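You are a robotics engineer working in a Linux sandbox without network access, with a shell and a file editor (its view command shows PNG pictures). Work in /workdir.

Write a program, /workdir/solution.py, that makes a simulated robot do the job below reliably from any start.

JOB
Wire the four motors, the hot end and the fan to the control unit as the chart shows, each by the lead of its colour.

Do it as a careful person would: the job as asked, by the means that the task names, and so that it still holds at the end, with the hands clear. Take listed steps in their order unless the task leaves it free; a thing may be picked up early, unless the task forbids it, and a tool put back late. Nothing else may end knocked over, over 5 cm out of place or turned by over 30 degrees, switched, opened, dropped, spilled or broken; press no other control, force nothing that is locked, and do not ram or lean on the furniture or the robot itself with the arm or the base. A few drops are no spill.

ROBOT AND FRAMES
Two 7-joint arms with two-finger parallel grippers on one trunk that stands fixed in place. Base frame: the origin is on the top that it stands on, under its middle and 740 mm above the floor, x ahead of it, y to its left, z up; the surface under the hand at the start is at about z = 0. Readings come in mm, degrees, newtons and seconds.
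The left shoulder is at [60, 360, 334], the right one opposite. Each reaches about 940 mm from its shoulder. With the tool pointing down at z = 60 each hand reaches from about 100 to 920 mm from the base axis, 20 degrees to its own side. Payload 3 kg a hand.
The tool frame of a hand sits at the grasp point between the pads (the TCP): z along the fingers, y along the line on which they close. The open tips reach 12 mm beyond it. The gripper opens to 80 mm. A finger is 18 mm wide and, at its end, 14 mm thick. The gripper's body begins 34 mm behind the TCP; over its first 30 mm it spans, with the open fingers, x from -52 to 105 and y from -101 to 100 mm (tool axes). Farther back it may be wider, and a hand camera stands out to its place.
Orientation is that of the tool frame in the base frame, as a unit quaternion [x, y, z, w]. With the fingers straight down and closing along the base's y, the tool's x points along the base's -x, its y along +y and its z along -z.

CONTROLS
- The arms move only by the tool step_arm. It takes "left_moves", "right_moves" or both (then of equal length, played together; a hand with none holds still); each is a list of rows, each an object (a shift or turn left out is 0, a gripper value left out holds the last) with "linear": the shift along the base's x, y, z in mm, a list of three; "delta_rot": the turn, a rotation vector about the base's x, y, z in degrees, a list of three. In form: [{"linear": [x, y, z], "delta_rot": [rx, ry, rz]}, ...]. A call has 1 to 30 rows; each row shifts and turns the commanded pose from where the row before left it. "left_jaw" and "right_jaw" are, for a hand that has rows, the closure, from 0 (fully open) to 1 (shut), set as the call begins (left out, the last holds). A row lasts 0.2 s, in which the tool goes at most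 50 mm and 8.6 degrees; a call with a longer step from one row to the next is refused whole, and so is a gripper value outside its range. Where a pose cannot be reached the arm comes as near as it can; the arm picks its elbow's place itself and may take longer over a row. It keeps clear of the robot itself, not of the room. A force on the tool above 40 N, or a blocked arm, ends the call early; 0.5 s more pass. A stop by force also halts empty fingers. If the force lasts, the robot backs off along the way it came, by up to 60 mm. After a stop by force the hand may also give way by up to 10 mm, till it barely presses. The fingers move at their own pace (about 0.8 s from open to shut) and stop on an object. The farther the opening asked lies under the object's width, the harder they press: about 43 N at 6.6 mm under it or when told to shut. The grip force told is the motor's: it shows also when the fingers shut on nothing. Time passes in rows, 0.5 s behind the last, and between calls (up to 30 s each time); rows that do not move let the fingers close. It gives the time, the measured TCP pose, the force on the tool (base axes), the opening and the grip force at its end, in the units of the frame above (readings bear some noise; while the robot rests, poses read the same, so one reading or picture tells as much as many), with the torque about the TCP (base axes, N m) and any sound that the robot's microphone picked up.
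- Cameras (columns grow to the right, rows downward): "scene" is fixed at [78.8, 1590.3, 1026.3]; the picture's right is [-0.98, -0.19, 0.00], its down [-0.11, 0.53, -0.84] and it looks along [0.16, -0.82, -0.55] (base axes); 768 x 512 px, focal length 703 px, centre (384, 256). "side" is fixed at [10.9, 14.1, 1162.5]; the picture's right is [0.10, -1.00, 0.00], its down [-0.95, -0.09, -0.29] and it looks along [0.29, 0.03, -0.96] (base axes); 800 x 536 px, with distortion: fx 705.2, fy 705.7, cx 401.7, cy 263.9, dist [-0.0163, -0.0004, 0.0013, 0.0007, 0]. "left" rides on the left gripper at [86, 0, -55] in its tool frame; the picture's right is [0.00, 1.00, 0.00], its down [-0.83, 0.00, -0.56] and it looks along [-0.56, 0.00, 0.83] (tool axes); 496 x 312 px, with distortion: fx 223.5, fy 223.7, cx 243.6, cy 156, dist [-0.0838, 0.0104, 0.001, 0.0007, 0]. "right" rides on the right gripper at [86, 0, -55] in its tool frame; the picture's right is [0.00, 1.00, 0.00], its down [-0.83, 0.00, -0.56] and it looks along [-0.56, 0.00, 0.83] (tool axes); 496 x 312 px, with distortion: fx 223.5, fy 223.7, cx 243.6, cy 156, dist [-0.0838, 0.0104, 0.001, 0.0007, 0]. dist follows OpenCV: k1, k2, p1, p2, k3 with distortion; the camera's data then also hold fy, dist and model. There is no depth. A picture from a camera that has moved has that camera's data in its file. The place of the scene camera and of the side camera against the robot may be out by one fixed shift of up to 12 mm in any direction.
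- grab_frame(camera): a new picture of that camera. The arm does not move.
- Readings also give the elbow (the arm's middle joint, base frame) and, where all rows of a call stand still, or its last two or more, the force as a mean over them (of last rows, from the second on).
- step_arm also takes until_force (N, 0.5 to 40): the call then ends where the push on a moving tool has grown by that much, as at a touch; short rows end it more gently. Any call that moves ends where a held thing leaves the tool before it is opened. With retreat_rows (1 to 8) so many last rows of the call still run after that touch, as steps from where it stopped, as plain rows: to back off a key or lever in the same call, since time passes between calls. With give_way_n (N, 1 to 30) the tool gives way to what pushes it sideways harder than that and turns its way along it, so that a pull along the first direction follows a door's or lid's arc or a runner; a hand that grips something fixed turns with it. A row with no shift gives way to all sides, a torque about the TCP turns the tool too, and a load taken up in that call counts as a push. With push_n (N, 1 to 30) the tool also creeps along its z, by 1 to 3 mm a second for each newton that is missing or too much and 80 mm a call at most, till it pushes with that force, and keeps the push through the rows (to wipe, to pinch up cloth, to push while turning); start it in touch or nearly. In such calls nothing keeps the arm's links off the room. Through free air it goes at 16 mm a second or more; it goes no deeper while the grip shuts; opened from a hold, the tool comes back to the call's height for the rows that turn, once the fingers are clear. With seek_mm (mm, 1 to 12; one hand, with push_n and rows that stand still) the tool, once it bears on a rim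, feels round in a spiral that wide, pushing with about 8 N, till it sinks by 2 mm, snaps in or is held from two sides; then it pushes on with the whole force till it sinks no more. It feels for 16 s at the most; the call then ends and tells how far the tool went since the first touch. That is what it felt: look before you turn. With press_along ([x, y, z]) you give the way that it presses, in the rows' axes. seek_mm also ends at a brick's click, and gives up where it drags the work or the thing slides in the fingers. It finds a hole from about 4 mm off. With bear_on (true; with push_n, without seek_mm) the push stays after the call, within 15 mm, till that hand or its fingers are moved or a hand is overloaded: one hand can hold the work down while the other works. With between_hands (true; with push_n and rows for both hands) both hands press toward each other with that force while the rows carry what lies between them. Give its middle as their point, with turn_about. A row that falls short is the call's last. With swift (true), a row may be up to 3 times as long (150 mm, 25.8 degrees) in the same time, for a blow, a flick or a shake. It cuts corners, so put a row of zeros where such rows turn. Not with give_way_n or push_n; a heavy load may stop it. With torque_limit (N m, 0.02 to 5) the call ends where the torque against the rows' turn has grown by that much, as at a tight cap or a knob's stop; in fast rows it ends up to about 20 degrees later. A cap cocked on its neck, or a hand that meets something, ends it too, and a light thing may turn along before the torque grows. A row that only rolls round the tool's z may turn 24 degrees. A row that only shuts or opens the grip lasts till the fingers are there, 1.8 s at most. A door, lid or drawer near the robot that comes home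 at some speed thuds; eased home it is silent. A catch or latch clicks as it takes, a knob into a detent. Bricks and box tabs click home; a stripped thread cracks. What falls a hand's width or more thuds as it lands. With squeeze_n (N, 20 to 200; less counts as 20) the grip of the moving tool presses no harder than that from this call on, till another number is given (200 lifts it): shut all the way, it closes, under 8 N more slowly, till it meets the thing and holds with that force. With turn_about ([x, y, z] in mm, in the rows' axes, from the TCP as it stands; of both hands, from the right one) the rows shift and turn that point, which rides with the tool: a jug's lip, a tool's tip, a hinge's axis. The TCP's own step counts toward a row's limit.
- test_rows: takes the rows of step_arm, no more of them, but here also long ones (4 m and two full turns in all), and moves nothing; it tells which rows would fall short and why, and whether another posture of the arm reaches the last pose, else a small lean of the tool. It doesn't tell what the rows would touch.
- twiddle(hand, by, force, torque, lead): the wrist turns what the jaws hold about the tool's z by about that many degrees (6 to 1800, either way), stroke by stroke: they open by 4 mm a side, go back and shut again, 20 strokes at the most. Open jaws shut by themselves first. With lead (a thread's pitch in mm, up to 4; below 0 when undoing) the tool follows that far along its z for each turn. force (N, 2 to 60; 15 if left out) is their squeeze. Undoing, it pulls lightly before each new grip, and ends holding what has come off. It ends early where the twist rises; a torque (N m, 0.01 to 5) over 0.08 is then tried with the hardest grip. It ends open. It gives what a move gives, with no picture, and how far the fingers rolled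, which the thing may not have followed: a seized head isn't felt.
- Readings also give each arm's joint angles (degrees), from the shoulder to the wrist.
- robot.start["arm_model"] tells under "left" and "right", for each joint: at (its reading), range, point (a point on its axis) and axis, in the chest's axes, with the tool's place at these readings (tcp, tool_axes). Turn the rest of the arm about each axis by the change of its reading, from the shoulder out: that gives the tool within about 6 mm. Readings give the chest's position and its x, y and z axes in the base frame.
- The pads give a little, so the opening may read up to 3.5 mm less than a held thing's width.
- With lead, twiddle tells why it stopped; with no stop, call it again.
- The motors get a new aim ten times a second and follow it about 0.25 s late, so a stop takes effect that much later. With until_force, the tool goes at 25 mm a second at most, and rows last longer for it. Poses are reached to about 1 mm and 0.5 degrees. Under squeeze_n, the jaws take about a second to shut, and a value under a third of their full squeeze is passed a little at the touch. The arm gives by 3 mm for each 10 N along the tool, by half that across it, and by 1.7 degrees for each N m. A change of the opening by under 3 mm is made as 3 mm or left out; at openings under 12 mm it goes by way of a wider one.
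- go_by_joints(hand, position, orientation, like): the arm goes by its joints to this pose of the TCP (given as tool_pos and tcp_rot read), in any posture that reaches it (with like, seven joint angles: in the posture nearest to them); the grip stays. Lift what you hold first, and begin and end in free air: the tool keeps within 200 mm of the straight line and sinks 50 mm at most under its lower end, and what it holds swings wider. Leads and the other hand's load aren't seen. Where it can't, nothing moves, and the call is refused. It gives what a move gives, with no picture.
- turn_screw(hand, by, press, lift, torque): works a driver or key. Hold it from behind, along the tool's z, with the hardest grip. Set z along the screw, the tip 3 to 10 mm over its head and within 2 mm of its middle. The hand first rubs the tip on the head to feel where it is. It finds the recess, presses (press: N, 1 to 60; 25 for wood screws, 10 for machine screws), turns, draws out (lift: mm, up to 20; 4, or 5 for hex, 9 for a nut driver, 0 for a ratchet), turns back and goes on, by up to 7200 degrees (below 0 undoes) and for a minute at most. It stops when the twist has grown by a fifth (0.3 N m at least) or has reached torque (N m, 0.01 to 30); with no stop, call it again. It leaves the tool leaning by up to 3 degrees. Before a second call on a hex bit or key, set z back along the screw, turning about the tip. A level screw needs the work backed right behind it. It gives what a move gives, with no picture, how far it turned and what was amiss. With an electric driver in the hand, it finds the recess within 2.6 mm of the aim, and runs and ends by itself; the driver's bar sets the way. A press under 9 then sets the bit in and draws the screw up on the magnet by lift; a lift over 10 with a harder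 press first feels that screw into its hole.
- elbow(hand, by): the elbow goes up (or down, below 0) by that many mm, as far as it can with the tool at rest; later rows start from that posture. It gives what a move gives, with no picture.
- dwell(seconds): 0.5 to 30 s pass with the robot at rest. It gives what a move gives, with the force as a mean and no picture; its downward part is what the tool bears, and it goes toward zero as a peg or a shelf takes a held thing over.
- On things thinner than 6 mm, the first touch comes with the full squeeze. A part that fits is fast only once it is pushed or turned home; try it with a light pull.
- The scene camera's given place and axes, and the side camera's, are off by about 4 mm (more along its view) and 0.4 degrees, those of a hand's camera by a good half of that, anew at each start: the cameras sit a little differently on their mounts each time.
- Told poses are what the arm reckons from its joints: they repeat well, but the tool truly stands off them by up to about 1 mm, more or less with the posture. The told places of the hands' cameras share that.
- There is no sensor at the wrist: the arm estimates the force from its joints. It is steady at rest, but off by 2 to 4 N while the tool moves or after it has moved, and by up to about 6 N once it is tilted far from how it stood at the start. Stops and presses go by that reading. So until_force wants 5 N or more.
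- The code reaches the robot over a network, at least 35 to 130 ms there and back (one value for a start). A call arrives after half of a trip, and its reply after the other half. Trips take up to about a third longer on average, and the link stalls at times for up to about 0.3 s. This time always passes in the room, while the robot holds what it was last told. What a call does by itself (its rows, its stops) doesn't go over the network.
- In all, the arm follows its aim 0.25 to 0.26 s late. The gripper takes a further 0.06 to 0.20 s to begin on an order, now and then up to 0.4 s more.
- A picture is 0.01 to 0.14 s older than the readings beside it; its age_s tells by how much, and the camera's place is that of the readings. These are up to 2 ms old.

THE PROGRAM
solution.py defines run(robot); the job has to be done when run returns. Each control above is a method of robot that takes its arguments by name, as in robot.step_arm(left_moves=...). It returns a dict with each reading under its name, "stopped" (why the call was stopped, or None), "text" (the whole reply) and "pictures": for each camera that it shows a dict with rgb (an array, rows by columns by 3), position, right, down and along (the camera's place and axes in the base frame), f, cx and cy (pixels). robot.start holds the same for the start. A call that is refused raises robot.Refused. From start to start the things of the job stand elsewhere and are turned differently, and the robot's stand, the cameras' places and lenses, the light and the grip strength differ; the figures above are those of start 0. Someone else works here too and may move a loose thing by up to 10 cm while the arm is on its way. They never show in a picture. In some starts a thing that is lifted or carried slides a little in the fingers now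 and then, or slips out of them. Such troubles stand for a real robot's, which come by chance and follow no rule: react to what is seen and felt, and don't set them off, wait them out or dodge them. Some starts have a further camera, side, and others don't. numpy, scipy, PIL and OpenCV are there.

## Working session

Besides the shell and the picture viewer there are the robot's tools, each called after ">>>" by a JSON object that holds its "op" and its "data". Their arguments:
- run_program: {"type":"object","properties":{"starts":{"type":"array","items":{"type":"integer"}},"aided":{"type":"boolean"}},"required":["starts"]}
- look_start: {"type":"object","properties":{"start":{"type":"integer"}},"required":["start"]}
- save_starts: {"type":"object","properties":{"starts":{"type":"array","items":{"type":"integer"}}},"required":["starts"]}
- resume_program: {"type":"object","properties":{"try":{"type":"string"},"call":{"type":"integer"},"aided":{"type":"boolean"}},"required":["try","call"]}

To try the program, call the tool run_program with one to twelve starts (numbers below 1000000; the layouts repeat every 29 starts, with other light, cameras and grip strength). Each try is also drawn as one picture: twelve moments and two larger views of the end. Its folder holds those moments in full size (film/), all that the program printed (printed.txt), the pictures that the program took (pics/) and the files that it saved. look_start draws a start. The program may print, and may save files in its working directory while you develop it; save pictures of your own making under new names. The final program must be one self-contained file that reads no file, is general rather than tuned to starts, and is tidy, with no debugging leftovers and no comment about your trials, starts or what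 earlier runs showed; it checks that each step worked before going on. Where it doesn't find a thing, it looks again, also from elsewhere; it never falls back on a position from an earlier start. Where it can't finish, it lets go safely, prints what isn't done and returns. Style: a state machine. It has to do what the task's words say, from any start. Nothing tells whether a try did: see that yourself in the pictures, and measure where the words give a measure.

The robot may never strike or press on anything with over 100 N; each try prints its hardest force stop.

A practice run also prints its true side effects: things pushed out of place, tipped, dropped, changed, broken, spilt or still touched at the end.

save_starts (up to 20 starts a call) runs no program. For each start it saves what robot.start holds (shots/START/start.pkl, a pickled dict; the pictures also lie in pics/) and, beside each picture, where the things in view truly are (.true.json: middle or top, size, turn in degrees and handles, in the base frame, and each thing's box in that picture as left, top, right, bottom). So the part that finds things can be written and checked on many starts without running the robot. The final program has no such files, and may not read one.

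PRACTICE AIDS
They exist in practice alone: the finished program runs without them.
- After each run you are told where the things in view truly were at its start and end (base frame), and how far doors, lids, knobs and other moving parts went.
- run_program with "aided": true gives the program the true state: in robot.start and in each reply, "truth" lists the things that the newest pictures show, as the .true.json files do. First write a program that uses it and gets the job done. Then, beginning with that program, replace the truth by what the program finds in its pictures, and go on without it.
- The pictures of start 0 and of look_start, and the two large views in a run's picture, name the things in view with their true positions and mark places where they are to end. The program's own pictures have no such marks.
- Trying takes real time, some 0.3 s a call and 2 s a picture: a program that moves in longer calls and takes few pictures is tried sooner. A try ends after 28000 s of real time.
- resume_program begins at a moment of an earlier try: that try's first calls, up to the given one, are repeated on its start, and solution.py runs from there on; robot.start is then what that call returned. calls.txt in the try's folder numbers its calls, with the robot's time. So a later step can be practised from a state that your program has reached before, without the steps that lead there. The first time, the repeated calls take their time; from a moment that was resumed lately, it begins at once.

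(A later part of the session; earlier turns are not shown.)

```bash
cd /workdir; cat dev/parts/50_job.py
```

```text
# --------------------------------------------------------------------------- the state machine

class Wiring:
    """Each state is a method that does one step, checks it and returns the next state."""

    OPEN = 26                   # the jaws' opening for letting go on the table
    MOST_TASKS = 70
    MOST_SETBACKS = 40

    def __init__(self, robot):
        self.arms = {name: Arm(robot, name) for name in SIDES}
        self.rig = self.planner = self.task = self.held = None
        self.records = {colour: Record() for colour in COLOURS}
        self.pressed = set()    # (colour, end) of plugs that looked doubtful and have been tried by touch
        self.far = []           # where the other plug of the lead in hand has been laid, if it has
        self.tasks = self.setbacks = self.blank_looks = 0

    @property
    def seated(self):
        """(colour, end) of the plugs that are home."""
        return {(colour, end) for colour, record in self.records.items() for end in record.seated}

    @property
    def record(self):
        return self.records[self.task.colour]

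    def run(self):
        state = self.find_rig
        while state:
            try:
                log(self, state.__name__)  #DBG
                state = state()
            except Setback as setback:
                print(f'Setback: {setback}')
                self.setbacks += 1
                if self.held:
                    state = self.lay_aside
                else:
                    state = self.finish if state == self.recover else self.recover

    # ---- poses

    def lookout(self, arm, x=-36, y=290):
        """Where a hand sees its half of the table from straight above."""
        return Pose(self.rig.world([x, arm.side * y, 330]), self.rig.yaw, -34)

    def aside(self, arm):
        """Where a hand waits while the other one works."""
        return Pose(self.rig.world([0, arm.side * 460, 380]), self.rig.yaw, 0)

    def other(self, arm):
        return next(other for other in self.arms.values() if other is not arm)

    def innermost_first(self):
        """The arms, the one first that has to leave the middle before the other can move."""
        return sorted(self.arms.values(), key=lambda arm: arm.side * self.rig.local(arm.pose.p)[1])

    def withdraw(self, arm):
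        """Lift the hand into free air: straight up or, if it is hemmed in, towards the middle."""
        pose = arm.pose
        if pose.p[2] < 140:
            try:
                arm.glide(pose.shifted(25 * UP), arm.outward(pose._replace(p=at_height(pose.p, 160))))
            except Setback:
                arm.glide(arm.outward(arm.pose.toward(pose._replace(p=np.array([350, 0, 250])), 0.5)))

    def view_sockets(self, arm, ys):
        """Close views of the sockets from these places along the rig."""
        poses = [Pose(arm.rig.world([-20, y, 100]), arm.rig.yaw) for y in ys]
        arm.travel(poses[0].shifted(50 * UP))
        views = []
        for pose in poses:
            arm.glide(pose)
            views.append(arm.look('rig'))
        arm.glide(poses[-1].shifted(50 * UP))
        return views

    # ---- states: getting to know the place

    def find_rig(self):
        """Look for the control unit until two pictures agree on it."""
        sightings, shots = [], {name: [] for name in SIDES}
        for arm in self.arms.values():
            arm.grip(80)
            arm.glide(arm.pose._replace(p=at_height(arm.pose.p, max(arm.pose.p[2], 370))))
        for x, y in [(500, 250), (500, 140), (440, 200), (560, 200), (500, 340)]:
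            for arm in self.arms.values():
                arm.travel(Pose(np.array([x, arm.side * y, 340.0]), 0, -34))
                view = arm.look('first')
                shots[arm.name].append((view, arm.pose.p, arm.axes))
                sightings.append(spot_unit(view))
            support, rig = max(((sum(m for m, r in sightings if m > 0.6 and span(r.origin, rig.origin) < 15), rig)
                                for _, rig in sightings), key=lambda entry: entry[0])
            print('  unit', [(round(m, 2), r.origin.round()) for m, r in sightings])  #DBG
            if len(sightings) > 2 and support > 1.2:
                self.rig = rig
                for arm in self.arms.values():
                    arm.rig, arm.mount = rig, arm.mount + fit_mount(shots[arm.name])
                return self.measure_rig
        print('The control unit was not found.')
        return self.finish

    def measure_rig(self):
        """Each hand finds the sockets with its own camera, so that its small errors cancel."""
        for arm in self.arms.values():
            arm.travel(self.lookout(arm))
        for arm in self.arms.values():
            match, rig = fit_rig(self.view_sockets(arm, [arm.side * 40, arm.side * 230]), arm.rig)
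            print('  rig', arm.name, round(match, 2), rig.origin.round(1), round(rig.yaw, 2), arm.mount.round(1))  #DBG
            if match < 0.3:
                self.rig = None
                raise Setback('the sockets are not where the control unit seemed to be')
            arm.rig = self.rig = rig
            arm.travel(self.lookout(arm))
        for arm in self.arms.values():
            other = self.other(arm)
            arm.neighbour = other.balls(other.posture(self.aside(other)))
        return self.survey

    def survey(self):
        """Look at the whole table and choose what to do next; if nothing, look from elsewhere."""
        self.task, self.far = None, []
        x, y = [(-36, 290), (60, 380), (-36, 190), (-90, 340)][self.blank_looks]
        for arm in self.innermost_first():
            if np.linalg.norm(arm.pose.p - self.lookout(arm, x, y).p) > 5:
                arm.travel(self.lookout(arm, x, y))
        survey = Survey([arm.look('survey') for arm in self.arms.values()], self.rig, self.seated)
        for colour, end in sorted(self.seated - self.pressed):
            if not self.blank_looks and survey.shows_empty(colour, end):
                return self.doubt(colour, end)
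        if len(self.seated) == len(COLOURS) * len(ENDS):
            return self.inspect
        self.planner = Planner(survey, self.arms, self.records)
        self.task = self.planner.next_task()
        if self.task is None:
            self.blank_looks += 1
            return self.survey if self.blank_looks < 4 else self.finish
        self.blank_looks, self.tasks = 0, self.tasks + 1
        return self.make_room if self.tasks <= self.MOST_TASKS else self.finish

    # ---- states: handling a lead

    def make_room(self):
        other = self.other(self.task.arm)
        other.travel(self.aside(other))
        return {'wire': self.pick, 'pull': self.pull, 'sweep': self.sweep,
                'unplug': self.unplug, 'press': self.press}[self.task.kind]

    def sweep(self):
        """Set the shut fingers down beside the cable and draw them over the table."""
        arm, (high, above, low, stop) = self.task.arm, self.task.path
        self.record.tried.append(low.p)
        self.record.moves += 1
        print('  sweep', low.p, round(low.yaw), low.tilt, stop.p)  #DBG
        arm.grip(0)
        arm.travel(high, above, low)
        arm.glide(above)
        if arm.lower(low):
            raise Setback('the fingers came down on something')
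        caught = arm.glide(stop, stride=10, until_force=9)
        show(arm, 'swept')  #DBG
        arm.glide(arm.pose.shifted((25 if caught else 6) * ahead(bearing(low.p - stop.p))))
        self.withdraw(arm)
        return self.survey

    def pull(self):
        """Centre the jaws on the lead, pinch it and lay it down elsewhere; if it is caught, lay it back."""
        arm, colour = self.task.arm, self.task.colour
        path, hold, grip = self.task.path, self.task.plug, self.task.grip
        self.record.tried.append(hold.p)
        self.record.moves += 1
        arm.grip(grip.opening)
        arm.travel(*approach(arm, hold, grip))
        view = arm.look('cable')
        hold = spot_cable(view, hold) if grip.opening < self.OPEN else spot_again(view, hold, period=180)
        if hold is None:
            raise Setback(f'the {colour} lead is no longer where it lay')
        high, low, above, grasp = self.way_down(hold)
        arm.glide(high, low, above)
        arm.lower(grasp)
        show(arm, f'pinch {(hold.p - self.task.plug.p).round(1)} to {path[-1].p.round()} {round(path[-1].yaw)}')  #DBG
        if arm.grip(0) < 2:
            raise Setback(f'the jaws missed the {colour} lead')
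        show(arm, 'pinched')  #DBG
        caught = arm.glide(above, high, *path[:-1], until_force=10)
        show(arm, f'pulled {caught}')  #DBG
        self.put_down(*([above, grasp] if caught else path[-2:]))
        return self.survey

    def pick(self):
        """Find the plug again from close by, twice on the way down, and grip it."""
        arm, colour, plug, grip = self.task.arm, self.task.colour, self.task.plug, self.task.grip
        self.record.tried.append(plug.p)
        arm.grip(grip.opening)
        arm.travel(*approach(arm, plug, grip))
        views = [arm.look('high')]
        plug = spot_again(views[0], plug)
        if plug is None:
            raise Setback(f'the {colour} plug is no longer where it lay')
        plug = fit_plug(views, plug)
        down = self.way_down(plug)
        arm.glide(*down[:2])
        views.append(arm.look('low'))
        plug = fit_plug(views, plug)
        print('  plug', plug.p.round(1), np.round([plug.yaw, plug.pitch, plug.roll]), round(plug.match, 2))  #DBG
        if plug.match < self.least_match():
            raise Setback(f'the {colour} plug does not show clearly')
        above, grasp = self.way_down(plug)[2:]
        arm.glide(above)
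        if arm.lower(grasp):
            raise Setback(f'the fingers came down on something at the {colour} plug')
        width = arm.grip(0)
        show(arm, f'grasp {arm.joints.round()} {arm.posture(grasp)}')  #DBG
        if 16.2 < width < 20:
            width = self.square_up()
        self.record.on_edge |= 9 < width < 12
        if not 13.5 < width < 17:
            raise Setback(f'the jaws stopped at {width} mm, so the {colour} plug does not lie flat in them')
        frame = arm.axes * [-1, 1, -1]
        self.held = Plug(colour, (plug.p - arm.pose.p) @ frame * [1, 0, 1], 0, 1, plug.pitch - arm.pose.tilt)
        retreat = grasp.shifted(2 * UP - 18 * ahead(grasp.yaw))
        if self.planner.is_pinned(plug) and arm.can_glide(arm.joints, [grasp, retreat, retreat.shifted(12 * UP)], margin=2):
            arm.glide(retreat, retreat.shifted(12 * UP), stride=8)
            above = retreat.shifted(15 * UP)
        self.lift(above, down[0])
        self.check_held()
        return self.carry if self.task.landing is None else self.hang

    def square_up(self):
        """The plug leans between the pads: press it flat on the table, with the grip eased."""
        arm = self.task.arm
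        arm.grip(0, squeeze_n=20)
        arm.glide(arm.pose._replace(p=at_height(arm.pose.p, 8)), stride=1, until_force=18)
        show(arm, 'squared')  #DBG
        return arm.grip(0, squeeze_n=200)

    def lift(self, *poses):
        """Raise the held plug; slowly, if its lead has to be drawn from under one that is wired."""
        if self.task.arm.glide(*poses, until_force=10 if self.planner.is_trapped(self.task.colour) else None):
            raise Setback(f'the {self.task.colour} lead is caught, or has slipped')

    def least_match(self):
        """How well a plug has to show to be trusted: less well, the more often it was tried."""
        return max(0.47 - 0.06 * len(self.record.tried), 0.2)

    def way_down(self, plug):
        """The approach to the plug, askew if the hand only fits so: the jaws will turn the plug."""
        arm = self.task.arm
        for slant in (0, 4, -4, 8, -8, 12, -12):
            down = approach(arm, plug._replace(yaw=plug.yaw + slant), self.task.grip)
            if arm.can_glide(arm.joints, down, margin=2):
                return down
            print('   why', slant, why(arm, down, 2, arm.joints))  #DBG
        raise Setback(f'the hand does not fit at the {plug.colour} plug')

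    def check_held(self):
        """See and feel that the plug is still between the pads, and how it sits there."""
        arm = self.task.arm
        held = fit_held(arm.look('held'), self.held, arm.pose.p, arm.axes * [-1, 1, -1])
        print('  held', held.p.round(1), (held.p - self.held.p).round(1), np.round([held.yaw, held.pitch], 1), round(held.match, 2), arm.read('width'), arm.read('ft_force'))  #DBG
        if arm.read('width') < 13.5 or held.match < self.least_match():
            raise Setback(f'the {held.colour} plug has slipped in the fingers')
        self.held = held

    def hang(self):
        """Lift the lead off the table and let it hang still over the place for its other plug."""
        arm, (top, over, *rest) = self.task.arm, self.task.path
        self.lift(top)
        arm.glide(over)
        arm.call('dwell', seconds=1.5)
        self.record.landings.append(self.task.landing)
        self.record.on_edge = False
        self.task, self.far = self.task._replace(path=rest), [self.task.landing]
        return self.carry

    def carry(self):
        arm = self.task.arm
        arm.glide(*self.task.path, *docking(arm, self.held, self.task.end)[:2], stride=30)
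        return self.plug_in

    def plug_in(self):
        """Line the plug up with its socket, feel for the hole and push until it snaps home."""
        arm, colour, end = self.task.arm, self.task.colour, self.task.end
        way = ahead(arm.rig.yaw)
        for rise in (0, 2.5, -2.5):
            self.check_held()
            _, before, home = (pose.shifted(rise * UP) for pose in docking(arm, self.held, end))
            if abs(self.held.pitch + home.tilt) > 14 or not arm.fits(home, 1):
                raise Setback(f'the {colour} plug sits askew in the fingers')
            arm.glide(before, home.shifted(-11 * way))
            arm.glide(home.shifted(5 * way), stride=1.0, until_force=28)
            show(arm, f'push {(arm.pose.p - home.p).round(1)}')  #DBG
            if not arm.heard('snap'):
                arm.play(arm.STILL * 3, push_n=30, seek_mm=4, press_along=way.tolist())
                show(arm, f'seek {(arm.pose.p - home.p).round(1)} ' + str(arm.reading.get(f'the {arm.name} tool went since the first touch')))  #DBG
            if arm.heard('snap'):
                return self.let_go
            arm.glide(arm.pose.shifted(-STAND_OFF * way), stride=10)
        raise Setback(f'the {colour} plug did not go into the {end}')

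    def let_go(self):
        """Open the jaws no wider than the neighbouring plugs allow, and leave upwards."""
        arm = self.task.arm
        self.record.seated.add(self.task.end)
        self.record.forget_attempts()
        self.pressed.clear()
        self.held = None
        arm.grip(20)
        show(arm, 'open')  #DBG
        self.withdraw(arm)
        return self.survey

    def unplug(self):
        """Draw the plug out of its socket by its body."""
        arm, colour, grip = self.task.arm, self.task.colour, self.task.grip
        self.record.forget_attempts()
        high, _, above, grasp = approach(arm, self.task.plug, grip)
        arm.grip(grip.opening)
        arm.travel(high, above, grasp)
        arm.glide(above)
        if arm.lower(grasp) or not 13.5 < arm.grip(0) < 17:
            raise Setback(f'the {colour} plug could not be gripped in its socket')
        arm.glide(grasp.shifted(-STAND_OFF * ahead(grasp.yaw)), stride=1.5)
        show(arm, 'unplugged')  #DBG
        self.record.seated.clear()
        self.held = in_hand(colour, grip)
        self.lift(high.shifted(-STAND_OFF * ahead(grasp.yaw)))
        self.check_held()
        return self.hang

    def put_down(self, above, rest):
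        arm = self.task.arm
        arm.glide(above)
        arm.lower(rest)
        arm.grip(self.OPEN)
        self.withdraw(arm)

    # ---- states: the end, and setbacks

    def inspect(self):
        """Look closely at every plug in its socket."""
        for arm in self.arms.values():
            self.other(arm).travel(self.aside(self.other(arm)))
            views = self.view_sockets(arm, [arm.side * y for y in (48, 190, 290)])
            for colour, end in sorted(self.seated - self.pressed):
                if CHART[colour].hand == arm.name:
                    seat = arm.rig.seat(colour, end)
                    plug = fit_seated(min(views, key=lambda view: span(view.origin, seat)), colour, seat, arm.rig.yaw)
                    print('  seated', colour, end, (plug.p - seat).round(1), round(plug.match, 2))  #DBG
                    if plug.match < 0.35 or span(plug.p, seat) > 3.2:
                        return self.doubt(colour, end)
            arm.travel(self.lookout(arm))
        return self.finish

    def doubt(self, colour, end):
        self.pressed.add((colour, end))
        self.task = Task('press', self.arms[CHART[colour].hand], colour, end)
        return self.make_room

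    def press(self):
        """With the fingers astride the cable, push on the back of a plug that does not look home."""
        arm, colour, end = self.task.arm, self.task.colour, self.task.end
        way = ahead(arm.rig.yaw)
        home = Pose(arm.rig.seat(colour, end) - 22 * way + 8 * UP, arm.rig.yaw)
        behind = home.shifted(-9 * way)
        arm.grip(12)
        arm.travel(behind.shifted(110 * UP), behind)
        arm.glide(behind.shifted(18 * UP))
        if not arm.lower(behind):
            felt = arm.glide(home.shifted(9 * way), stride=1.0, until_force=26)
            show(arm, f'press {colour} {end} {felt} {(arm.pose.p - home.p).round(1)}')  #DBG
            if not felt:
                print(f'The {colour} lead has come off the {end}.')
                self.record.seated.remove(end)
            arm.glide(arm.pose.shifted(-4 * way))
        self.withdraw(arm)
        return self.survey

    def lay_aside(self):
        """Lay the held plug on a free place or, if there is none or its lead is caught, straight down."""
        arm, held, start = self.task.arm, self.held, self.task.arm.pose
        self.held = None
        if arm.read('width') > 5:
            high = arm.outward(start._replace(p=at_height(start.p, max(start.p[2], 130))))
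            path = self.planner.resting_path(arm, arm.joints, held, high, high.yaw, self.far)
            print('  aside', path and path[-1])  #DBG
            if not path or arm.glide(start.shifted(25 * UP), high, *path[:-1], until_force=10):
                path = [start, start._replace(p=at_height(start.p, 18))]
            self.put_down(*path[-2:])
        return self.recover

    def recover(self):
        """Get both hands into free air, empty, and start afresh."""
        if self.setbacks >= self.MOST_SETBACKS:
            return self.finish
        if self.task:
            self.task.arm.grip(self.OPEN)
        for arm in self.arms.values():
            self.withdraw(arm)
        return self.survey if self.rig else self.find_rig

    def finish(self):
        """Leave the hands open and clear, and tell what is not done."""
        for arm in self.arms.values():
            try:
                arm.grip(self.OPEN)
                self.withdraw(arm)
                if self.rig:
                    arm.travel(self.aside(arm))
            except Setback as setback:
                print(f'Setback: {setback}')
        missing = [f'{colour} lead at the {CHART[colour].name if end == "device" else "control unit"}'
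                   for colour in COLOURS for end in ENDS if (colour, end) not in self.seated]
        print('Not done: ' + ', '.join(missing) if missing else 'All six leads are wired.')
        return None


def run(robot):
    Wiring(robot).run()
```

```bash
cd /workdir; cat dev/parts/10_geometry.py dev/parts/20_arm.py
```

```text
"""Wire the four motors, the hot end and the fan of the test rig to its control unit.

Lengths are in mm and angles in degrees. A yaw is the direction in which a plug's tongue
points, or in which the hand would push a plug that it holds; 0 is the base's x.
"""
from collections import namedtuple

import cv2
import numpy as np
from scipy import ndimage
from scipy.sparse.csgraph import dijkstra
from scipy.spatial import cKDTree
from scipy.spatial.transform import Rotation

# --------------------------------------------------------------------------- the job

# The wiring chart: a lead's hue, the places of its two sockets along the rig (measured from
# the control unit's middle), the width of its tongues and the hand on its device's side.
Wire = namedtuple('Wire', 'name hue device unit tongue hand')
CHART = {
    'red': Wire('motor X', 2, 150, 80, 12, 'left'),
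    'green': Wire('motor Y', 133, 310, 48, 12, 'left'),
    'blue': Wire('motor Z', 220, 230, 16, 12, 'left'),
    'yellow': Wire('motor E', 50, -230, -16, 12, 'right'),
    'orange': Wire('hot end', 24, -310, -48, 8, 'right'),
    'purple': Wire('fan', 272, -150, -80, 8, 'right'),
}
COLOURS = tuple(CHART)
ENDS = ('device', 'unit')
SIDES = {'left': 1, 'right': -1}

SOCKET_Z = 37.0                 # height of the sockets' middles
PLUG_Z = 5.5                    # height of the middle of a plug that lies flat
TONGUE = 18.0                   # from a plug's middle to the end of its tongue
UP = np.array([0.0, 0.0, 1.0])


class Setback(Exception):
    """A step did not work out."""


# --------------------------------------------------------------------------- geometry

def turn(yaw=0.0, pitch=0.0, roll=0.0):
    """The axes of a thing that points along yaw, with its nose raised by pitch."""
    (cy, cp, cr), (sy, sp, sr) = (f(np.radians([yaw, pitch, roll])) for f in (np.cos, np.sin))
    return (np.array([[cy, -sy, 0], [sy, cy, 0], [0, 0, 1]])
            @ np.array([[cp, 0, -sp], [0, 1, 0], [sp, 0, cp]])
            @ np.array([[1, 0, 0], [0, cr, -sr], [0, sr, cr]]))


def ahead(yaw):
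    return np.array([np.cos(np.radians(yaw)), np.sin(np.radians(yaw)), 0.0])


def bearing(vector):
    return np.degrees(np.arctan2(vector[1], vector[0]))


def unwrap(angle, near=0.0):
    return (angle - near + 180) % 360 - 180 + near


def at_height(point, z):
    return np.array([point[0], point[1], z], float)


def span(a, b):
    """Distance over the table."""
    return float(np.hypot(a[0] - b[0], a[1] - b[1]))


def lattice(*ranges):
    """All combinations of the given coordinates, as rows."""
    return np.stack(np.meshgrid(*ranges, indexing='ij'), -1).reshape(-1, len(ranges)).astype(float)


class Pose(namedtuple('Pose', 'p yaw tilt', defaults=(0.0, 0.0))):
    """A pose of the tool: fingers down, camera behind, finger tips swung forward by tilt."""

    @property
    def axes(self):
        return turn(self.yaw, self.tilt) * [-1, 1, -1]

    def shifted(self, shift):
        return self._replace(p=self.p + shift)

    def toward(self, other, share):
        return Pose(*(a + share * (b - a) for a, b in zip(self, other)))


class Rig:
    """The rig and what stands round it. Its origin is on the table under the middle of the
    control unit's sockets; x leads into the sockets."""

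    HALF_LENGTH = 368
    WALL = -620
    # Boxes as x from, x to, y from, y to, top: plate, unit, devices, pulleys, fan, hot end.
    BOXES = np.array(
        [(4, 90, -HALF_LENGTH, HALF_LENGTH, 20), (2, 90, -104, 104, 61)]
        + [(2, 60, w.device - 22, w.device + 22, 61) for w in CHART.values()]
        + [(20, 38, w.device - 12, w.device + 12, 81) for w in CHART.values() if w.tongue == 12]
        + [(39, 56, -172, -128, 101), (29, 56, -324, -296, 103)], float)

    def __init__(self, x, y, yaw):
        self.origin, self.yaw, self.axes = np.array([x, y, 0.0]), yaw, turn(yaw)

    def world(self, local):
        return np.asarray(local, float) @ self.axes.T + self.origin

    def local(self, points):
        return (np.asarray(points, float) - self.origin) @ self.axes

    def seat(self, colour, end):
        """Where the middle of a plug is when it is home in this socket."""
        return self.world([-10, getattr(CHART[colour], end), SOCKET_Z])

    def touches(self, points, margin):
        """Does a point come within margin of the rig, the chart behind it or the wall?"""
        x, y, z = self.local(points).T[:, :, None]
        x0, x1, y0, y1, top = self.BOXES.T
        rig = (x > x0 - margin) & (x < x1 + margin) & (y > y0 - margin) & (y < y1 + margin) \
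            & (z < top + margin)
        chart = (x > 80 + 0.35 * z - margin) & (abs(y) < 340) & (z < 320)
        return bool(rig.any() or chart.any() or (y < self.WALL + 15 + margin).any())


# --------------------------------------------------------------------------- the arms

class Arm:
    """An arm with its hand: a model to try moves on, and the moves themselves."""

    # Points on the hand's outside, in the tool frame: fingers, body, motor block, camera, wrist.
    HULL = np.vstack([
        lattice([-9, 9], [-27, -9, 9, 27], [12, -12]),
        lattice([-22, 0, 22], np.linspace(-101, 101, 15), [-34]),
        lattice([-30, 30], [-101, 101], [-90]),
        lattice([-52, -37], [-16, 0, 16], [-44]),
        lattice([60, 85, 105], [-24, 0, 24], [-38]),
        lattice([-60, 60], [-60, 60], [-150, -300])])
    STILL = [{'linear': [0, 0, 0]}]

    def __init__(self, robot, name):
        self.robot, self.name, self.side = robot, name, SIDES[name]
        self.reading = robot.start
        self.rig = None
        self.neighbour = np.zeros((0, 4))
        self.mount = np.zeros(3)
        model, chest = robot.start['arm_model'][name], np.array(robot.start['chest position'])
        self.rest = np.array(model['at'])
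        self.limits = np.array(model['range']).T
        self.pivots = np.array(model['point']) + chest
        self.hinges = np.array(model['axis']) / np.linalg.norm(model['axis'], axis=1)[:, None]
        self.rest_tcp = np.array(model['tcp']) + chest
        self.rest_axes = np.array(model['tool_axes']).T
        self.shoulder = self.pivots[0]

    # ---- readings

    def read(self, what):
        return self.reading[f'{self.name}_{what}']

    @property
    def joints(self):
        return np.array(self.read('joint angles'))

    @property
    def axes(self):
        return Rotation.from_quat(self.read('tcp_rot')).as_matrix()

    @property
    def pose(self):
        p, axes = np.array(self.read('tool_pos')), self.axes
        yaw = unwrap(bearing(axes[:, 1]) - 90, self.easy_yaw(p))
        return Pose(p, yaw, np.degrees(np.arctan2(axes[:, 2] @ ahead(yaw), -axes[2, 2])))

    def heard(self, sound):
        return sound in str(self.reading.get('heard'))

    # ---- the model

    def easy_yaw(self, p):
        """The yaw at p with the wrist in the middle of its range."""
        return bearing(p - self.shoulder) + self.side * self.limits[:, 6].mean()

    def chain(self, joints):
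        """The tool's place and axes and the joints' places and axes in this posture."""
        turns = Rotation.from_rotvec(self.hinges * np.radians(joints - self.rest)[:, None])
        axes, shift, pivots, hinges = np.eye(3), np.zeros(3), [], []
        for pivot, hinge, rotation in zip(self.pivots, self.hinges, turns.as_matrix()):
            pivots.append(axes @ pivot + shift)
            hinges.append(axes @ hinge)
            shift = shift + axes @ (pivot - rotation @ pivot)
            axes = axes @ rotation
        return axes @ self.rest_tcp + shift, axes @ self.rest_axes, np.array(pivots), np.array(hinges)

    def follow(self, joints, pose, rounds=5, ease=1.0):
        """The nearest posture with the tool at pose, or None if that is out of range.
        ease tells how readily each joint moves."""
        goal = pose.axes
        for _ in range(rounds):
            tcp, axes, pivots, hinges = self.chain(joints)
            error = np.r_[(pose.p - tcp) / 500, Rotation.from_matrix(goal @ axes.T).as_rotvec()]
            if abs(error).max() < 0.002:
                break
            jacobian = ease * np.vstack([np.cross(hinges, tcp - pivots).T / 500, hinges.T])
            step = ease * np.degrees(jacobian.T @ np.linalg.solve(jacobian @ jacobian.T + 5e-4 * np.eye(6), error))
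            joints = joints + step * min(1.0, 25 / abs(step).max())
        inside = (joints > self.limits[0] + 3).all() and (joints < self.limits[1] - 3).all()
        return joints if inside and abs(error).max() < 0.02 and joints[3] > 45 else None

    def posture(self, pose):
        """A posture for pose with the elbow up and the forearm hardly rolled, or None."""
        azimuth = bearing(pose.p - self.shoulder)
        seed = np.array([-self.side * azimuth, 0, 0, 140, 0, 40, self.side * (pose.yaw - azimuth)])
        return self.follow(seed, pose, rounds=20, ease=np.array([1, 1, 1, 1, 0.15, 1, 1]))

    def entry(self, poses):
        """The posture at the first pose from which the arm ends up best placed at the last."""
        joints = self.posture(poses[-1])
        for pose in self.steps(poses[-1], poses[-2::-1], 45):
            if joints is not None:
                joints = self.follow(joints, pose)
        return joints

    def outward(self, pose, most=np.inf, radius=345):
        """The pose, moved away from the shoulder to where the arm is not folded up tight."""
        lack = np.clip(radius + 3 * max(pose.tilt, 0) - span(pose.p, self.shoulder), 0, most)
        return pose.shifted(lack * ahead(bearing(pose.p - self.shoulder)))

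    def eased(self, pose):
        """The pose, turned as far as it takes to leave the wrist some play."""
        middle = self.easy_yaw(pose.p)
        return pose._replace(yaw=np.clip(pose.yaw, middle - 140, middle + 140))

    def balls(self, joints):
        """The whole arm as balls (x, y, z, radius), for the other arm to keep off."""
        tcp, axes, pivots, _ = self.chain(joints)
        spine = [at_height(self.shoulder, 0), self.shoulder, pivots[3], pivots[5], tcp - 60 * axes[:, 2]]
        centres = np.vstack([np.linspace(a, b, 8) for a, b in zip(spine, spine[1:])])
        return np.column_stack([centres, np.repeat([112, 112, 85, 120], 8)])

    def fits(self, pose, margin):
        """Does the hand keep off the rig, the chart, the wall, the post and both arms?"""
        return self.is_clear(pose.p + self.HULL @ pose.axes.T, margin)

    def is_clear(self, hull, margin):
        post = np.hypot(np.maximum(hull[:, 0], 0), 1.45 * hull[:, 1]) < 86 + margin
        base = (np.hypot(*(hull - self.shoulder)[:, :2].T) < 112 + margin) & (hull[:, 2] < 450)
        neighbour = np.linalg.norm(hull[:, None] - self.neighbour[:, :3], axis=2) < self.neighbour[:, 3] + margin
        return not (post.any() or base.any() or neighbour.any() or (self.rig and self.rig.touches(hull, margin)))

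    def is_free(self, joints, margin):
        """Does the hand fit in this posture, with the elbow and the wrist off the wall?"""
        if joints is None:
            return False
        tcp, axes, pivots, _ = self.chain(joints)
        return (self.is_clear(tcp + self.HULL @ axes.T, margin)
                and not (self.rig and self.rig.local(pivots[3:])[:, 1].min() < Rig.WALL + 98))

    @staticmethod
    def steps(start, poses, stride):
        """Poses a row apart, in straight lines from start through poses."""
        out = []
        for pose in poses:
            count = max(np.linalg.norm(pose.p - start.p) / stride,
                        np.hypot(pose.yaw - start.yaw, pose.tilt - start.tilt) / 7.5)
            count = int(count) + 1
            out += [start.toward(pose, (k + 1) / count) for k in range(count)]
            start = pose
        return out

    def can_glide(self, joints, poses, margin=4.0):
        """Can the tool start at the first pose and go through the others in straight lines?"""
        for pose in [poses[0]] + self.steps(poses[0], poses[1:], 45):
            if joints is not None:
                joints = self.follow(joints, pose)
            if not self.is_free(joints, margin):
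                return False
        return True

    def route(self, start, goal, depth=2):
        """The stations by which the arm can go by its joints from start to goal, or None.
        Each of these is a pose with its posture."""
        if not self.is_free(goal[1], 2):
            return None
        if all(self.is_free(joints, 8) for joints in np.linspace(start[1], goal[1], 11)[1:-1]):
            return [goal]
        if depth:
            pose = self.outward(start[0].toward(goal[0], 0.5).shifted(30 * UP))
            first = self.route(start, (pose, self.posture(pose)), depth - 1)
            second = first and self.route(first[-1], goal, depth - 1)
            if second:
                return first + second
        return None

    # ---- moves

    def call(self, control, **arguments):
        try:
            self.reading = getattr(self.robot, control)(**arguments)
        except self.robot.Refused as refusal:
            raise Setback(f'the {self.name} arm refused a move: {refusal}') from None
        return self.reading

    def play(self, rows, **options):
        return self.call('step_arm', **{f'{self.name}_moves': rows}, **options)

    def check_arrival(self, pose):
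        if self.reading['stopped'] or np.linalg.norm(self.pose.p - pose.p) > 8:
            raise Setback(f'the {self.name} arm did not arrive: {self.reading["stopped"] or "out of reach"}')

    def travel(self, *poses):
        """Go to the first pose through free air: by the joints, to end in a fresh posture from
        which the other poses can be reached, or else straight."""
        pose = poses[0]
        try:
            for station, joints in self.route((self.pose, self.joints), (pose, self.entry(poses))) or []:
                self.call('go_by_joints', hand=self.name, position=station.p.tolist(), like=joints.tolist(),
                          orientation=Rotation.from_matrix(station.axes).as_quat().tolist())
                self.check_arrival(station)
            self.check_arrival(pose)
        except Setback:
            print('  travel fallback', self.name, self.pose, pose)  #DBG
            if not self.can_glide(self.joints, [self.pose, pose], margin=0):
                raise
            self.glide(pose)

    def glide(self, *poses, stride=45.0, until_force=None):
        """Go through poses in straight lines. With until_force, tell whether a touch ended it."""
        rows, p, axes = [], self.pose.p, self.axes
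        for pose in self.steps(self.pose, poses, stride):
            rows.append({'linear': (pose.p - p).tolist(),
                         'delta_rot': Rotation.from_matrix(pose.axes @ axes.T).as_rotvec(degrees=True).tolist()})
            p, axes = pose.p, pose.axes
        options = {'until_force': until_force} if until_force else {}
        for first in range(0, len(rows), 30):
            if self.play(rows[first:first + 30], **options)['stopped']:
                break
        if until_force:
            return bool(self.reading['stopped']) or np.linalg.norm(self.pose.p - poses[-1].p) > 4
        self.check_arrival(poses[-1])
        return False

    def lower(self, pose):
        """Come down to pose gently, and tell whether the hand met something well above it."""
        return self.glide(pose, stride=4, until_force=9) and self.pose.p[2] > pose.p[2] + 2.5

    def grip(self, opening, **options):
        """Drive the jaws to this opening and tell where they stopped."""
        self.play(self.STILL, **{f'{self.name}_jaw': 1 - opening / 80}, **options)
        return self.read('width')

    def look(self, tag=''):
        picture = self.robot.grab_frame(camera=self.name)
        dump(self, picture, tag)  #DBG
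        return View(picture['pictures'][self.name], self.axes @ self.mount)
```

```bash
cd /workdir; cat dev/parts/36_survey.py; cat dev/t_trap.py; cat dev/svs.py; cat dev/sumr.sh dev/lg.sh dev/mkresume.py; cat dev/parts/debug.py
```

```text
class Survey:
    """The leads as overview pictures show them: cables as points, loose plugs, seated plugs."""

    def __init__(self, views, rig, seated):
        self.views, self.rig = views, rig
        xs, ys = np.arange(-390, 160, 2.0), np.arange(-610, 611, 2.0)
        local = lattice(xs, ys, [3]).reshape(len(xs), len(ys), 3)
        grid = rig.world(local)
        ranges = np.array([np.where(view.shows(grid), np.linalg.norm(grid - view.origin, axis=2), np.inf)
                           for view in views])
        table = np.isfinite(ranges.min(0)) & ((local[..., 0] < -4) | (abs(local[..., 1]) > rig.HALF_LENGTH + 10))
        tints = np.array([np.choose(ranges.argmin(0), [view.sample(view.tints[colour], grid) for view in views])
                          for colour in COLOURS])
        self.cables, self.breaks, self.obstacles = {}, {}, {}
        for colour, tint in zip(COLOURS, tints):
            pieces, _ = ndimage.label(table & (tint > 0.1) & (tint == tints.max(0)), np.ones((3, 3)))
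            lengths = np.array([0] + [2 * np.hypot(*pieces[box].shape) for box in ndimage.find_objects(pieces)])
            cable = lengths[pieces] > 14
            eyes = np.array([view.origin for view in views])[ranges.argmin(0)[cable]]
            self.cables[colour] = self.raised(grid[cable], eyes, [end for end in ENDS if (colour, end) in seated], colour)
            self.breaks[colour] = max((lengths > 32).sum() - 1, 0)      # where other leads lie over it
        sightings = distinct([plug for view in views
                              for plug in spot_plugs(view, (rig.origin[0] - 130, view.origin[1]), (250, 400))
                              if plug.match > 0.17 and not self.is_at_socket(view, plug)])
        self.plugs = {colour: [plug for plug in sightings if plug.colour == colour][:3] for colour in COLOURS}

    def raised(self, points, eyes, ends, colour):
        """A cable's points, slid up along their lines of sight where it rises to a socket."""
        for end in ends:
            distance = np.linalg.norm((points - self.rig.seat(colour, end))[:, :2], axis=1)
            z = np.maximum(np.interp(distance, [45, 130], [SOCKET_Z, 0]), points[:, 2])
            points = eyes + (points - eyes) * ((eyes[:, 2] - z) / (eyes[:, 2] - points[:, 2]))[:, None]
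        return points

    def is_at_socket(self, view, plug):
        """Is this sighting a plug in one of its sockets, mistaken for one on the table?"""
        raised = view.origin + (plug.p - view.origin) * (view.origin[2] - SOCKET_Z) / (view.origin[2] - PLUG_Z)
        return abs(unwrap(plug.yaw - self.rig.yaw)) < 40 and any(
            span(raised, self.rig.seat(plug.colour, end)) < 14 for end in ENDS)

    def shows_empty(self, colour, end):
        """Is the place in front of this socket in view, without the band of its plug?"""
        shifts = lattice(np.arange(-4, 5), np.arange(-4, 5), [0])[:, None]
        band = self.rig.seat(colour, end) + (shifts + lattice([-6.4], [-5, 0, 5], [PLUG_Z])) @ self.rig.axes.T
        return max((view.sample(view.bands[colour], band).min(1).max()
                    for view in self.views if view.shows(band).all()), default=1) < 0.16

    def stations(self, colour, start, distances):
        """Follow a cable from start. Gives (distance, the place there as a plug that points back)."""
        points = np.vstack([start, self.cables[colour]])
        tree = cKDTree(points[:, :2])
        along = dijkstra(tree.sparse_distance_matrix(tree, 22), indices=0)
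        for distance in distances:
            near, far = (points[abs(along - distance - offset) < 4] for offset in (-8, 8))
            if len(near) and len(far):
                near, far = near.mean(0), far.mean(0)
                yield distance, Plug(colour, (near + far) / 2, bearing(near - far), 1)

    def room(self, points, colour, cables=COLOURS):
        """The distance, up to 60, from the points to the other leads' plugs and to these of their cables."""
        if (colour, cables) not in self.obstacles:
            things = [np.full((1, 3), 1e4)]
            for other in COLOURS:
                if other != colour:
                    things += [plug.p + PLUG_OUTLINE @ turn(plug.yaw).T for plug in self.plugs[other]]
                    things += [self.cables[other]] * (other in cables)
            self.obstacles[colour, cables] = cKDTree(np.vstack(things)[:, :2])
        return min(60.0, self.obstacles[colour, cables].query(np.reshape(points, (-1, 3))[:, :2])[0].min())
# first wirings: was the lead under wired ones, and how did its other plug land
import sys,re; sys.path.insert(0,'dev')
from t_survey import *
import glob
from scipy.spatial import cKDTree
rows=[]
for run in sorted(sum((glob.glob(f'runs/{r}_start*') for r in sys.argv[1].split()),[])):
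    try: L=open(run+'/log.txt').read().split('\n')
    except FileNotFoundError: continue
    d=None; seen=[]
    for i,l in enumerate(L):
        m=re.match(r'survey t \S+ real \d+ d (\d+)',l)
        if m: d=int(m.group(1))
        m=re.match(r'  plan (\w+) (\w+) device \S+ \(array\(\[\s*(\S+),\s*(\S+)\]\), (\S+)\)',l)
        if not m or m.group(2) in seen: continue
        col=m.group(2); rest=L[i+1:]
        j=next((k for k,x in enumerate(rest) if x.startswith('  plan')),None)
        if j is None or not re.search(f'{col} (unit|pull|unplug)',rest[j]) or any(x.startswith('Setback') for x in rest[:j]): continue
        m2=re.search(r'\(\[\s*(\S+),\s*(\S+)\]\), (\S+)\)',rest[j])
        w=next((re.search(r' w (\S+)',x).group(1) for x in rest[j:j+8] if x.strip().startswith(('grasp','pinched'))),'-')
        A=[pickle.load(open(f'{run}/d{k:03d}_survey.pkl','rb')) for k in (d,d+1)]
        vs=[S.View(a['pic'],Rotation.from_quat(a['state'][a['hand']+'_tcp_rot']).as_matrix()@a['mount']) for a in A]
        rig=S.Rig(*A[1]['rig']); sv=S.Survey(vs,rig,{(c,e) for c in seen for e in S.ENDS})
        p=np.array([float(m.group(3)),float(m.group(4))]); cab=sv.cables[col][:,:2]; over=[]
        for c in seen:
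            if len(sv.cables[c]):
                near=cab[cKDTree(sv.cables[c][:,:2]).query(cab)[0]<10]
                if len(near): r=np.linalg.norm(near-p,axis=1); over.append((c[0],round(r.min()),round(r.max())))
        seen.append(col); side=S.SIDES[S.CHART[col].hand]
        rows.append((run[5:],col,over,round(-side*S.unwrap(float(m2.group(3)),-side*120)),w))
print('free',sorted(r[3] for r in rows if not r[2]),[r for r in rows if not r[2] and (r[3]>115 or r[4]=='-' or float(r[4])<14)])
for r in rows:
    if r[2]: print(*r)
# survey pictures of runs as top views:  svs.py "run:start:idx,idx ..." [res]
import sys,time; sys.path.insert(0,'dev')
from t_survey import *
def surveys(run,start):
    D=list(data(run,'survey',start)); out=[]
    for a,b in zip(D[::2],D[1::2]): out.append(([view(S,a),view(S,b)],S.Rig(*b['rig']),a['file'][-15:-11]))
    return out
if __name__=='__main__':
    res=float(sys.argv[2]) if len(sys.argv)>2 else 2.0
    ims=[];lab=[]
    for spec in sys.argv[1].split():
      run,start,idx=spec.split(':'); L=surveys(run,start)
      for i in eval(f'[{idx}]'):
        vs,rig,n=L[i]; sv=S.Survey(vs,rig,set()); im,px=picture(sv,res)
        for c in S.COLOURS:
            for p in sv.plugs[c]: cv2.line(im,px(p.p),px(p.p+40*S.ahead(p.yaw)),RGB[c],1)
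        ims.append(Image.fromarray(im).crop((int(100/res),int(50/res),int(1140/res),int(490/res)))); lab.append(f'{start}: {i} {n}')
    sheet(ims,'view/a.png',cols=2 if res<2 else 3,labels=lab)
#!/bin/bash
# one line a start: sumr.sh RUN
for d in /workdir/runs/$1_start*; do
  f=$d/log.txt
  echo "$(basename $d): $(grep '^finish' $f | cut -c8-60) | tasks $(grep -c '^  plan' $f) pull $(grep -c '^  plan.* pull' $f) sweep $(grep -c '^  plan.* sweep' $f) unplug $(grep -c unplugged $f) seek $(grep -c ' seek ' $f) press $(grep -c ' press ' $f) sq $(grep -c squared $f) fallback $(grep -c fallback $f) setbacks $(grep -c ^Setback $f) | $(tail -1 $f | cut -c1-60)"
done
#!/bin/bash
# compact log: lg.sh RUN_startS [grep pattern]
sed 's/Pose(p=array//g; s/array//g; s/stopped in row [0-9]* ([a-z]* hand): //; s/Grip(back=//; s/above=//; s/tilt=//g' /workdir/runs/$1/log.txt | sed 's/grasp \[[^]]*\] \[[^]]*\]/grasp/' | grep -v '^    open' | grep "${2:-.}" | cut -c1-${3:-150}
# mkresume.py RUN START "seated expr" [extra code] -> dev/exp_resume.py
import sys; sys.path.insert(0,'dev')
from data import *
run,s=sys.argv[1],int(sys.argv[2]); D=list(data(run,'survey',s))[:2]
st=pickle.load(open(f'shots/{s%29}/start.pkl','rb'))
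cal={d['hand']:([float(x) for x in d['rig']],d['mount'].tolist()) for d in D}
open('dev/exp_resume.py','w').write(f'''
def run(robot):
    print('has model','arm_model' in robot.start)
    robot.start.setdefault('arm_model',{st['arm_model']!r})
    job=Wiring(robot); ALL={{(c,e) for c in COLOURS for e in ENDS}}
    for n,(r,m) in {cal!r}.items(): job.arms[n].rig=job.rig=Rig(*r); job.arms[n].mount=np.array(m)
    for a in job.arms.values(): o=job.other(a); a.neighbour=o.balls(o.posture(job.aside(o)))
    for c,e in {sys.argv[3]}: job.records[c].seated.add(e)
    {sys.argv[4] if len(sys.argv)>4 else ''}
    job.find_rig=job.survey; job.run()
''')


import pickle, time
_n=[0]; _t0=time.time()
np.set_printoptions(precision=1,suppress=True,linewidth=220,legacy='1.25')
def dump(arm, r, tag):
    d={'pic':r['pictures'][arm.name],'truth':r.get('truth'),'hand':arm.name,'tag':tag,'mount':arm.mount,'rig':arm.rig and (*arm.rig.origin[:2],arm.rig.yaw),
       'state':{k:v for k,v in arm.reading.items() if k not in('pictures','truth','arm_model')}}
    pickle.dump(d,open(f'd{_n[0]:03d}_{tag}.pkl','wb')); _n[0]+=1
def show(arm,tag):
    l=arm.reading; p=arm.pose
    print('   ',tag,p.p,round(p.yaw,1),round(p.tilt,1),'F',arm.read('ft_force'),'w',arm.read('width'),(l['stopped'] or '')[:50],l.get('heard',''))
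def log(job,name):
    if name in('survey','recover','finish','inspect'): print(name,'t',max(a.reading['time_s'] for a in job.arms.values()),'real',round(time.time()-_t0),'d',_n[0],'seated',len(job.seated))
import builtins
_log=open('log.txt','w')
def print(*a):
    builtins.print(*a,file=_log,flush=True)
    if a and isinstance(a[0],str) and not a[0].startswith((' ','survey','recover','inspect')): builtins.print(*a)
def why(self,poses,margin=4.0,j=None):
    j=self.posture(poses[0]) if j is None else j; last=j
    if j is None: return ('start',poses[0])
    for pose in [poses[0]]+self.steps(poses[0],poses[1:],45):
        j=self.follow(j,pose)
        if j is None: return ('ik',pose.p.round(),round(pose.yaw),round(pose.tilt),round(span(pose.p,self.shoulder)),last.round())
        if not self.is_free(j,margin):
            nb=self.neighbour; self.neighbour=np.zeros((0,4)); k=self.is_free(j,margin); self.neighbour=nb
            return ('other arm' if k else 'hit',self.rig.local(pose.p).round(),round(pose.yaw),round(pose.tilt),self.rig.local(self.chain(j)[2][3]).round(),j.round())
        last=j
```

```bash
cd /workdir; python3 dev/t_trap.py "024 041" 2>&1 | tail -45; grep -n "plan" runs/041_start339/log.txt | head -8 | cut -c1-140;  grep -n "plan" runs/041_start121/log.txt | head -12| cut -c1-140; grep -n "plan" runs/024_start23/log.txt | head -12| cut -c1-140
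```

```text
free [70, 70, 70, 70, 80, 80, 80, 80, 80, 80, 80, 80, 80, 80, 80, 80, 80, 80, 80, 80, 80, 80, 80, 80, 82, 90, 90, 90, 90, 90, 90, 90, 90, 90, 90, 90, 90, 90, 90, 90, 100, 100, 100, 100, 104, 110, 110, 110, 110, 120, 130] [('024_start10', 'purple', [], 82, '2.7'), ('024_start31', 'yellow', [], 104, '2.9'), ('041_start35', 'green', [], 120, '15.2'), ('041_start35', 'orange', [], 130, '15.2')]
024_start10 green [('r', 85, 115)] 90 15.2
024_start10 blue [('r', 34, 116)] 70 15.2
024_start121 green [('b', 171, 196)] 143 2.7
024_start23 orange [('r', 143, 185), ('p', 143, 194)] 70 15.1
024_start23 yellow [('r', 17, 62), ('p', 185, 285), ('o', 31, 356)] 140 10.3
024_start23 blue [('r', 177, 239), ('o', 354, 362)] 80 15.1
024_start31 blue [('g', 135, 170)] 70 15.1
041_start121 green [('b', 169, 195)] 120 10.2
041_start121 purple [('o', 280, 304)] 110 15.0
041_start152 blue [('g', 86, 347)] 80 15.1
041_start182 red [('p', 636, 647), ('o', 636, 647)] 80 15.1
041_start214 orange [('p', 322, 340)] 90 15.2
041_start214 yellow [('p', 113, 220), ('o', 113, 331)] 80 15.2
041_start214 blue [('g', 65, 343)] 70 14.8
041_start244 blue [('g', 130, 366)] 70 14.8
041_start244 purple [('g', 315, 336)] 100 15.2
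041_start244 yellow [('o', 9, 88)] 110 15.2
041_start277 blue [('r', 66, 195)] 90 15.1
041_start277 purple [('r', 158, 166)] 90 15.1
041_start277 orange [('p', 180, 203), ('y', 146, 178)] 90 15.1
041_start307 green [('p', 345, 351), ('r', 100, 202)] 150 15.2
041_start307 blue [('r', 250, 334), ('g', 93, 314)] 90 15.2
041_start339 purple [('o', 106, 365)] 170 10.4
041_start35 purple [('y', 126, 214)] 90 15.2
041_start35 blue [('r', 118, 253), ('g', 167, 188)] 80 15.2
041_start370 orange [('p', 85, 95)] 140 15.2
041_start370 green [('b', 245, 268), ('o', 323, 352), ('r', 313, 329)] 90 15.2
7:  plan left green sweep -313 None None
12:  plan right orange device 91 (array([299., -39.]), 90.0) Grip(back=9, above=10.3, tilt=9, opening=26)
21:  plan right orange unit -1000 (array([261., -37.]), 90.0) Grip(back=2, above=10.3, tilt=0, opening=26)
30:  plan right purple device 31 (array([ 435., -395.]), -90.0) Grip(back=9, above=10.3, tilt=9, opening=26)
39:  plan right purple unit -975 (array([246.,  85.]), 170.0) Grip(back=2, above=11.5, tilt=0, opening=26)
47:  plan right purple unit -975 (array([328., 160.]), 130.0) Grip(back=2, above=11.5, tilt=0, opening=26)
55:  plan right purple unit -865 (array([331., 179.]), 120.0) Grip(back=2, above=11.5, tilt=0, opening=26)
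63:  plan right purple device -1040 (array([294., 158.]), 140.0) Grip(back=8, above=10.3, tilt=12.0, opening=21)
7:  plan right purple pull -495 (array([ 466., -451.]), 90.0) Grip(back=0, above=10.5, tilt=0, opening=26)
13:  plan right purple pull -234 (array([ 363., -391.]), -55.90043816298297) Grip(back=0, above=10.5, tilt=0, opening=16)
19:  plan left blue device 47 (array([334.,  34.]), -90.0) Grip(back=2, above=10.3, tilt=0, opening=26)
28:  plan left blue unit -975 (array([289., -74.]), -80.0) Grip(back=2, above=11.5, tilt=0, opening=26)
37:  plan left green device 61 (array([404., 352.]), 90.0) Grip(back=2, above=10.3, tilt=0, opening=26)
47:  plan left green unit -1000 (array([293., -46.]), -120.0) Grip(back=2, above=10.3, tilt=0, opening=26)
55:  plan left green unit -1000 (array([323., -56.]), -100.0) Grip(back=2, above=10.3, tilt=0, opening=26)
64:  plan left green unit -890 (array([323., -51.]), -100.0) Grip(back=2, above=10.3, tilt=0, opening=26)
73:  plan right orange device 73 (array([251., -26.]), 100.0) Grip(back=9, above=10.3, tilt=9, opening=26)
82:  plan right orange unit -1000 (array([ 316., -113.]), 90.0) Grip(back=2, above=10.3, tilt=0, opening=26)
91:  plan left red device 77 (array([ 187., -103.]), -100.0) Grip(back=2, above=10.3, tilt=0, opening=26)
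100:  plan left red unit -1000 (array([ 211., -120.]), -100.0) Grip(back=2, above=10.3, tilt=0, opening=26)
7:  plan left blue pull -444 (array([475., 357.]), 260.0) Grip(back=0, above=10.5, tilt=0, opening=26)
13:  plan right purple device 88 (array([ 358., -473.]), -90.0) Grip(back=9, above=10.3, tilt=9, opening=26)
26:  plan left red device 45 (array([281., 245.]), 110.0) Grip(back=8, above=10.3, tilt=15, opening=26)
36:  plan left red unit -1000 (array([ 205., -114.]), -110.0) Grip(back=2, above=10.3, tilt=0, opening=26)
45:  plan right purple device 82 (array([ 356., -107.]), 90.0) Grip(back=9, above=10.3, tilt=9, opening=26)
54:  plan right purple unit -1000 (array([256.,  34.]), 90.0) Grip(back=2, above=10.3, tilt=0, opening=26)
63:  plan right orange device 116 (array([261., -43.]), 100.0) Grip(back=9, above=10.3, tilt=9, opening=26)
72:  plan right orange unit -1000 (array([ 318., -104.]), 70.0) Grip(back=2, above=10.3, tilt=0, opening=26)
81:  plan right yellow device 216 (array([316.,  46.]), 120.0) Grip(back=2, above=11.5, tilt=0, opening=26)
90:  plan right yellow unit -975 (array([279., -69.]), 140.0) Grip(back=2, above=11.5, tilt=0, opening=26)
95:  plan right yellow unit -865 (array([292., -57.]), 130.0) Grip(back=2, above=11.5, tilt=0, opening=26)
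100:  plan right yellow pull -848 (array([307., -88.]), 128.3094084362329) Grip(back=0, above=10.5, tilt=0, opening=16)
```

```bash
cd /workdir; python3 dev/svs.py "041:339:0,1,3,4 041:121:2,4 024:23:8,9" 1.5
```

```text
(no output)
```

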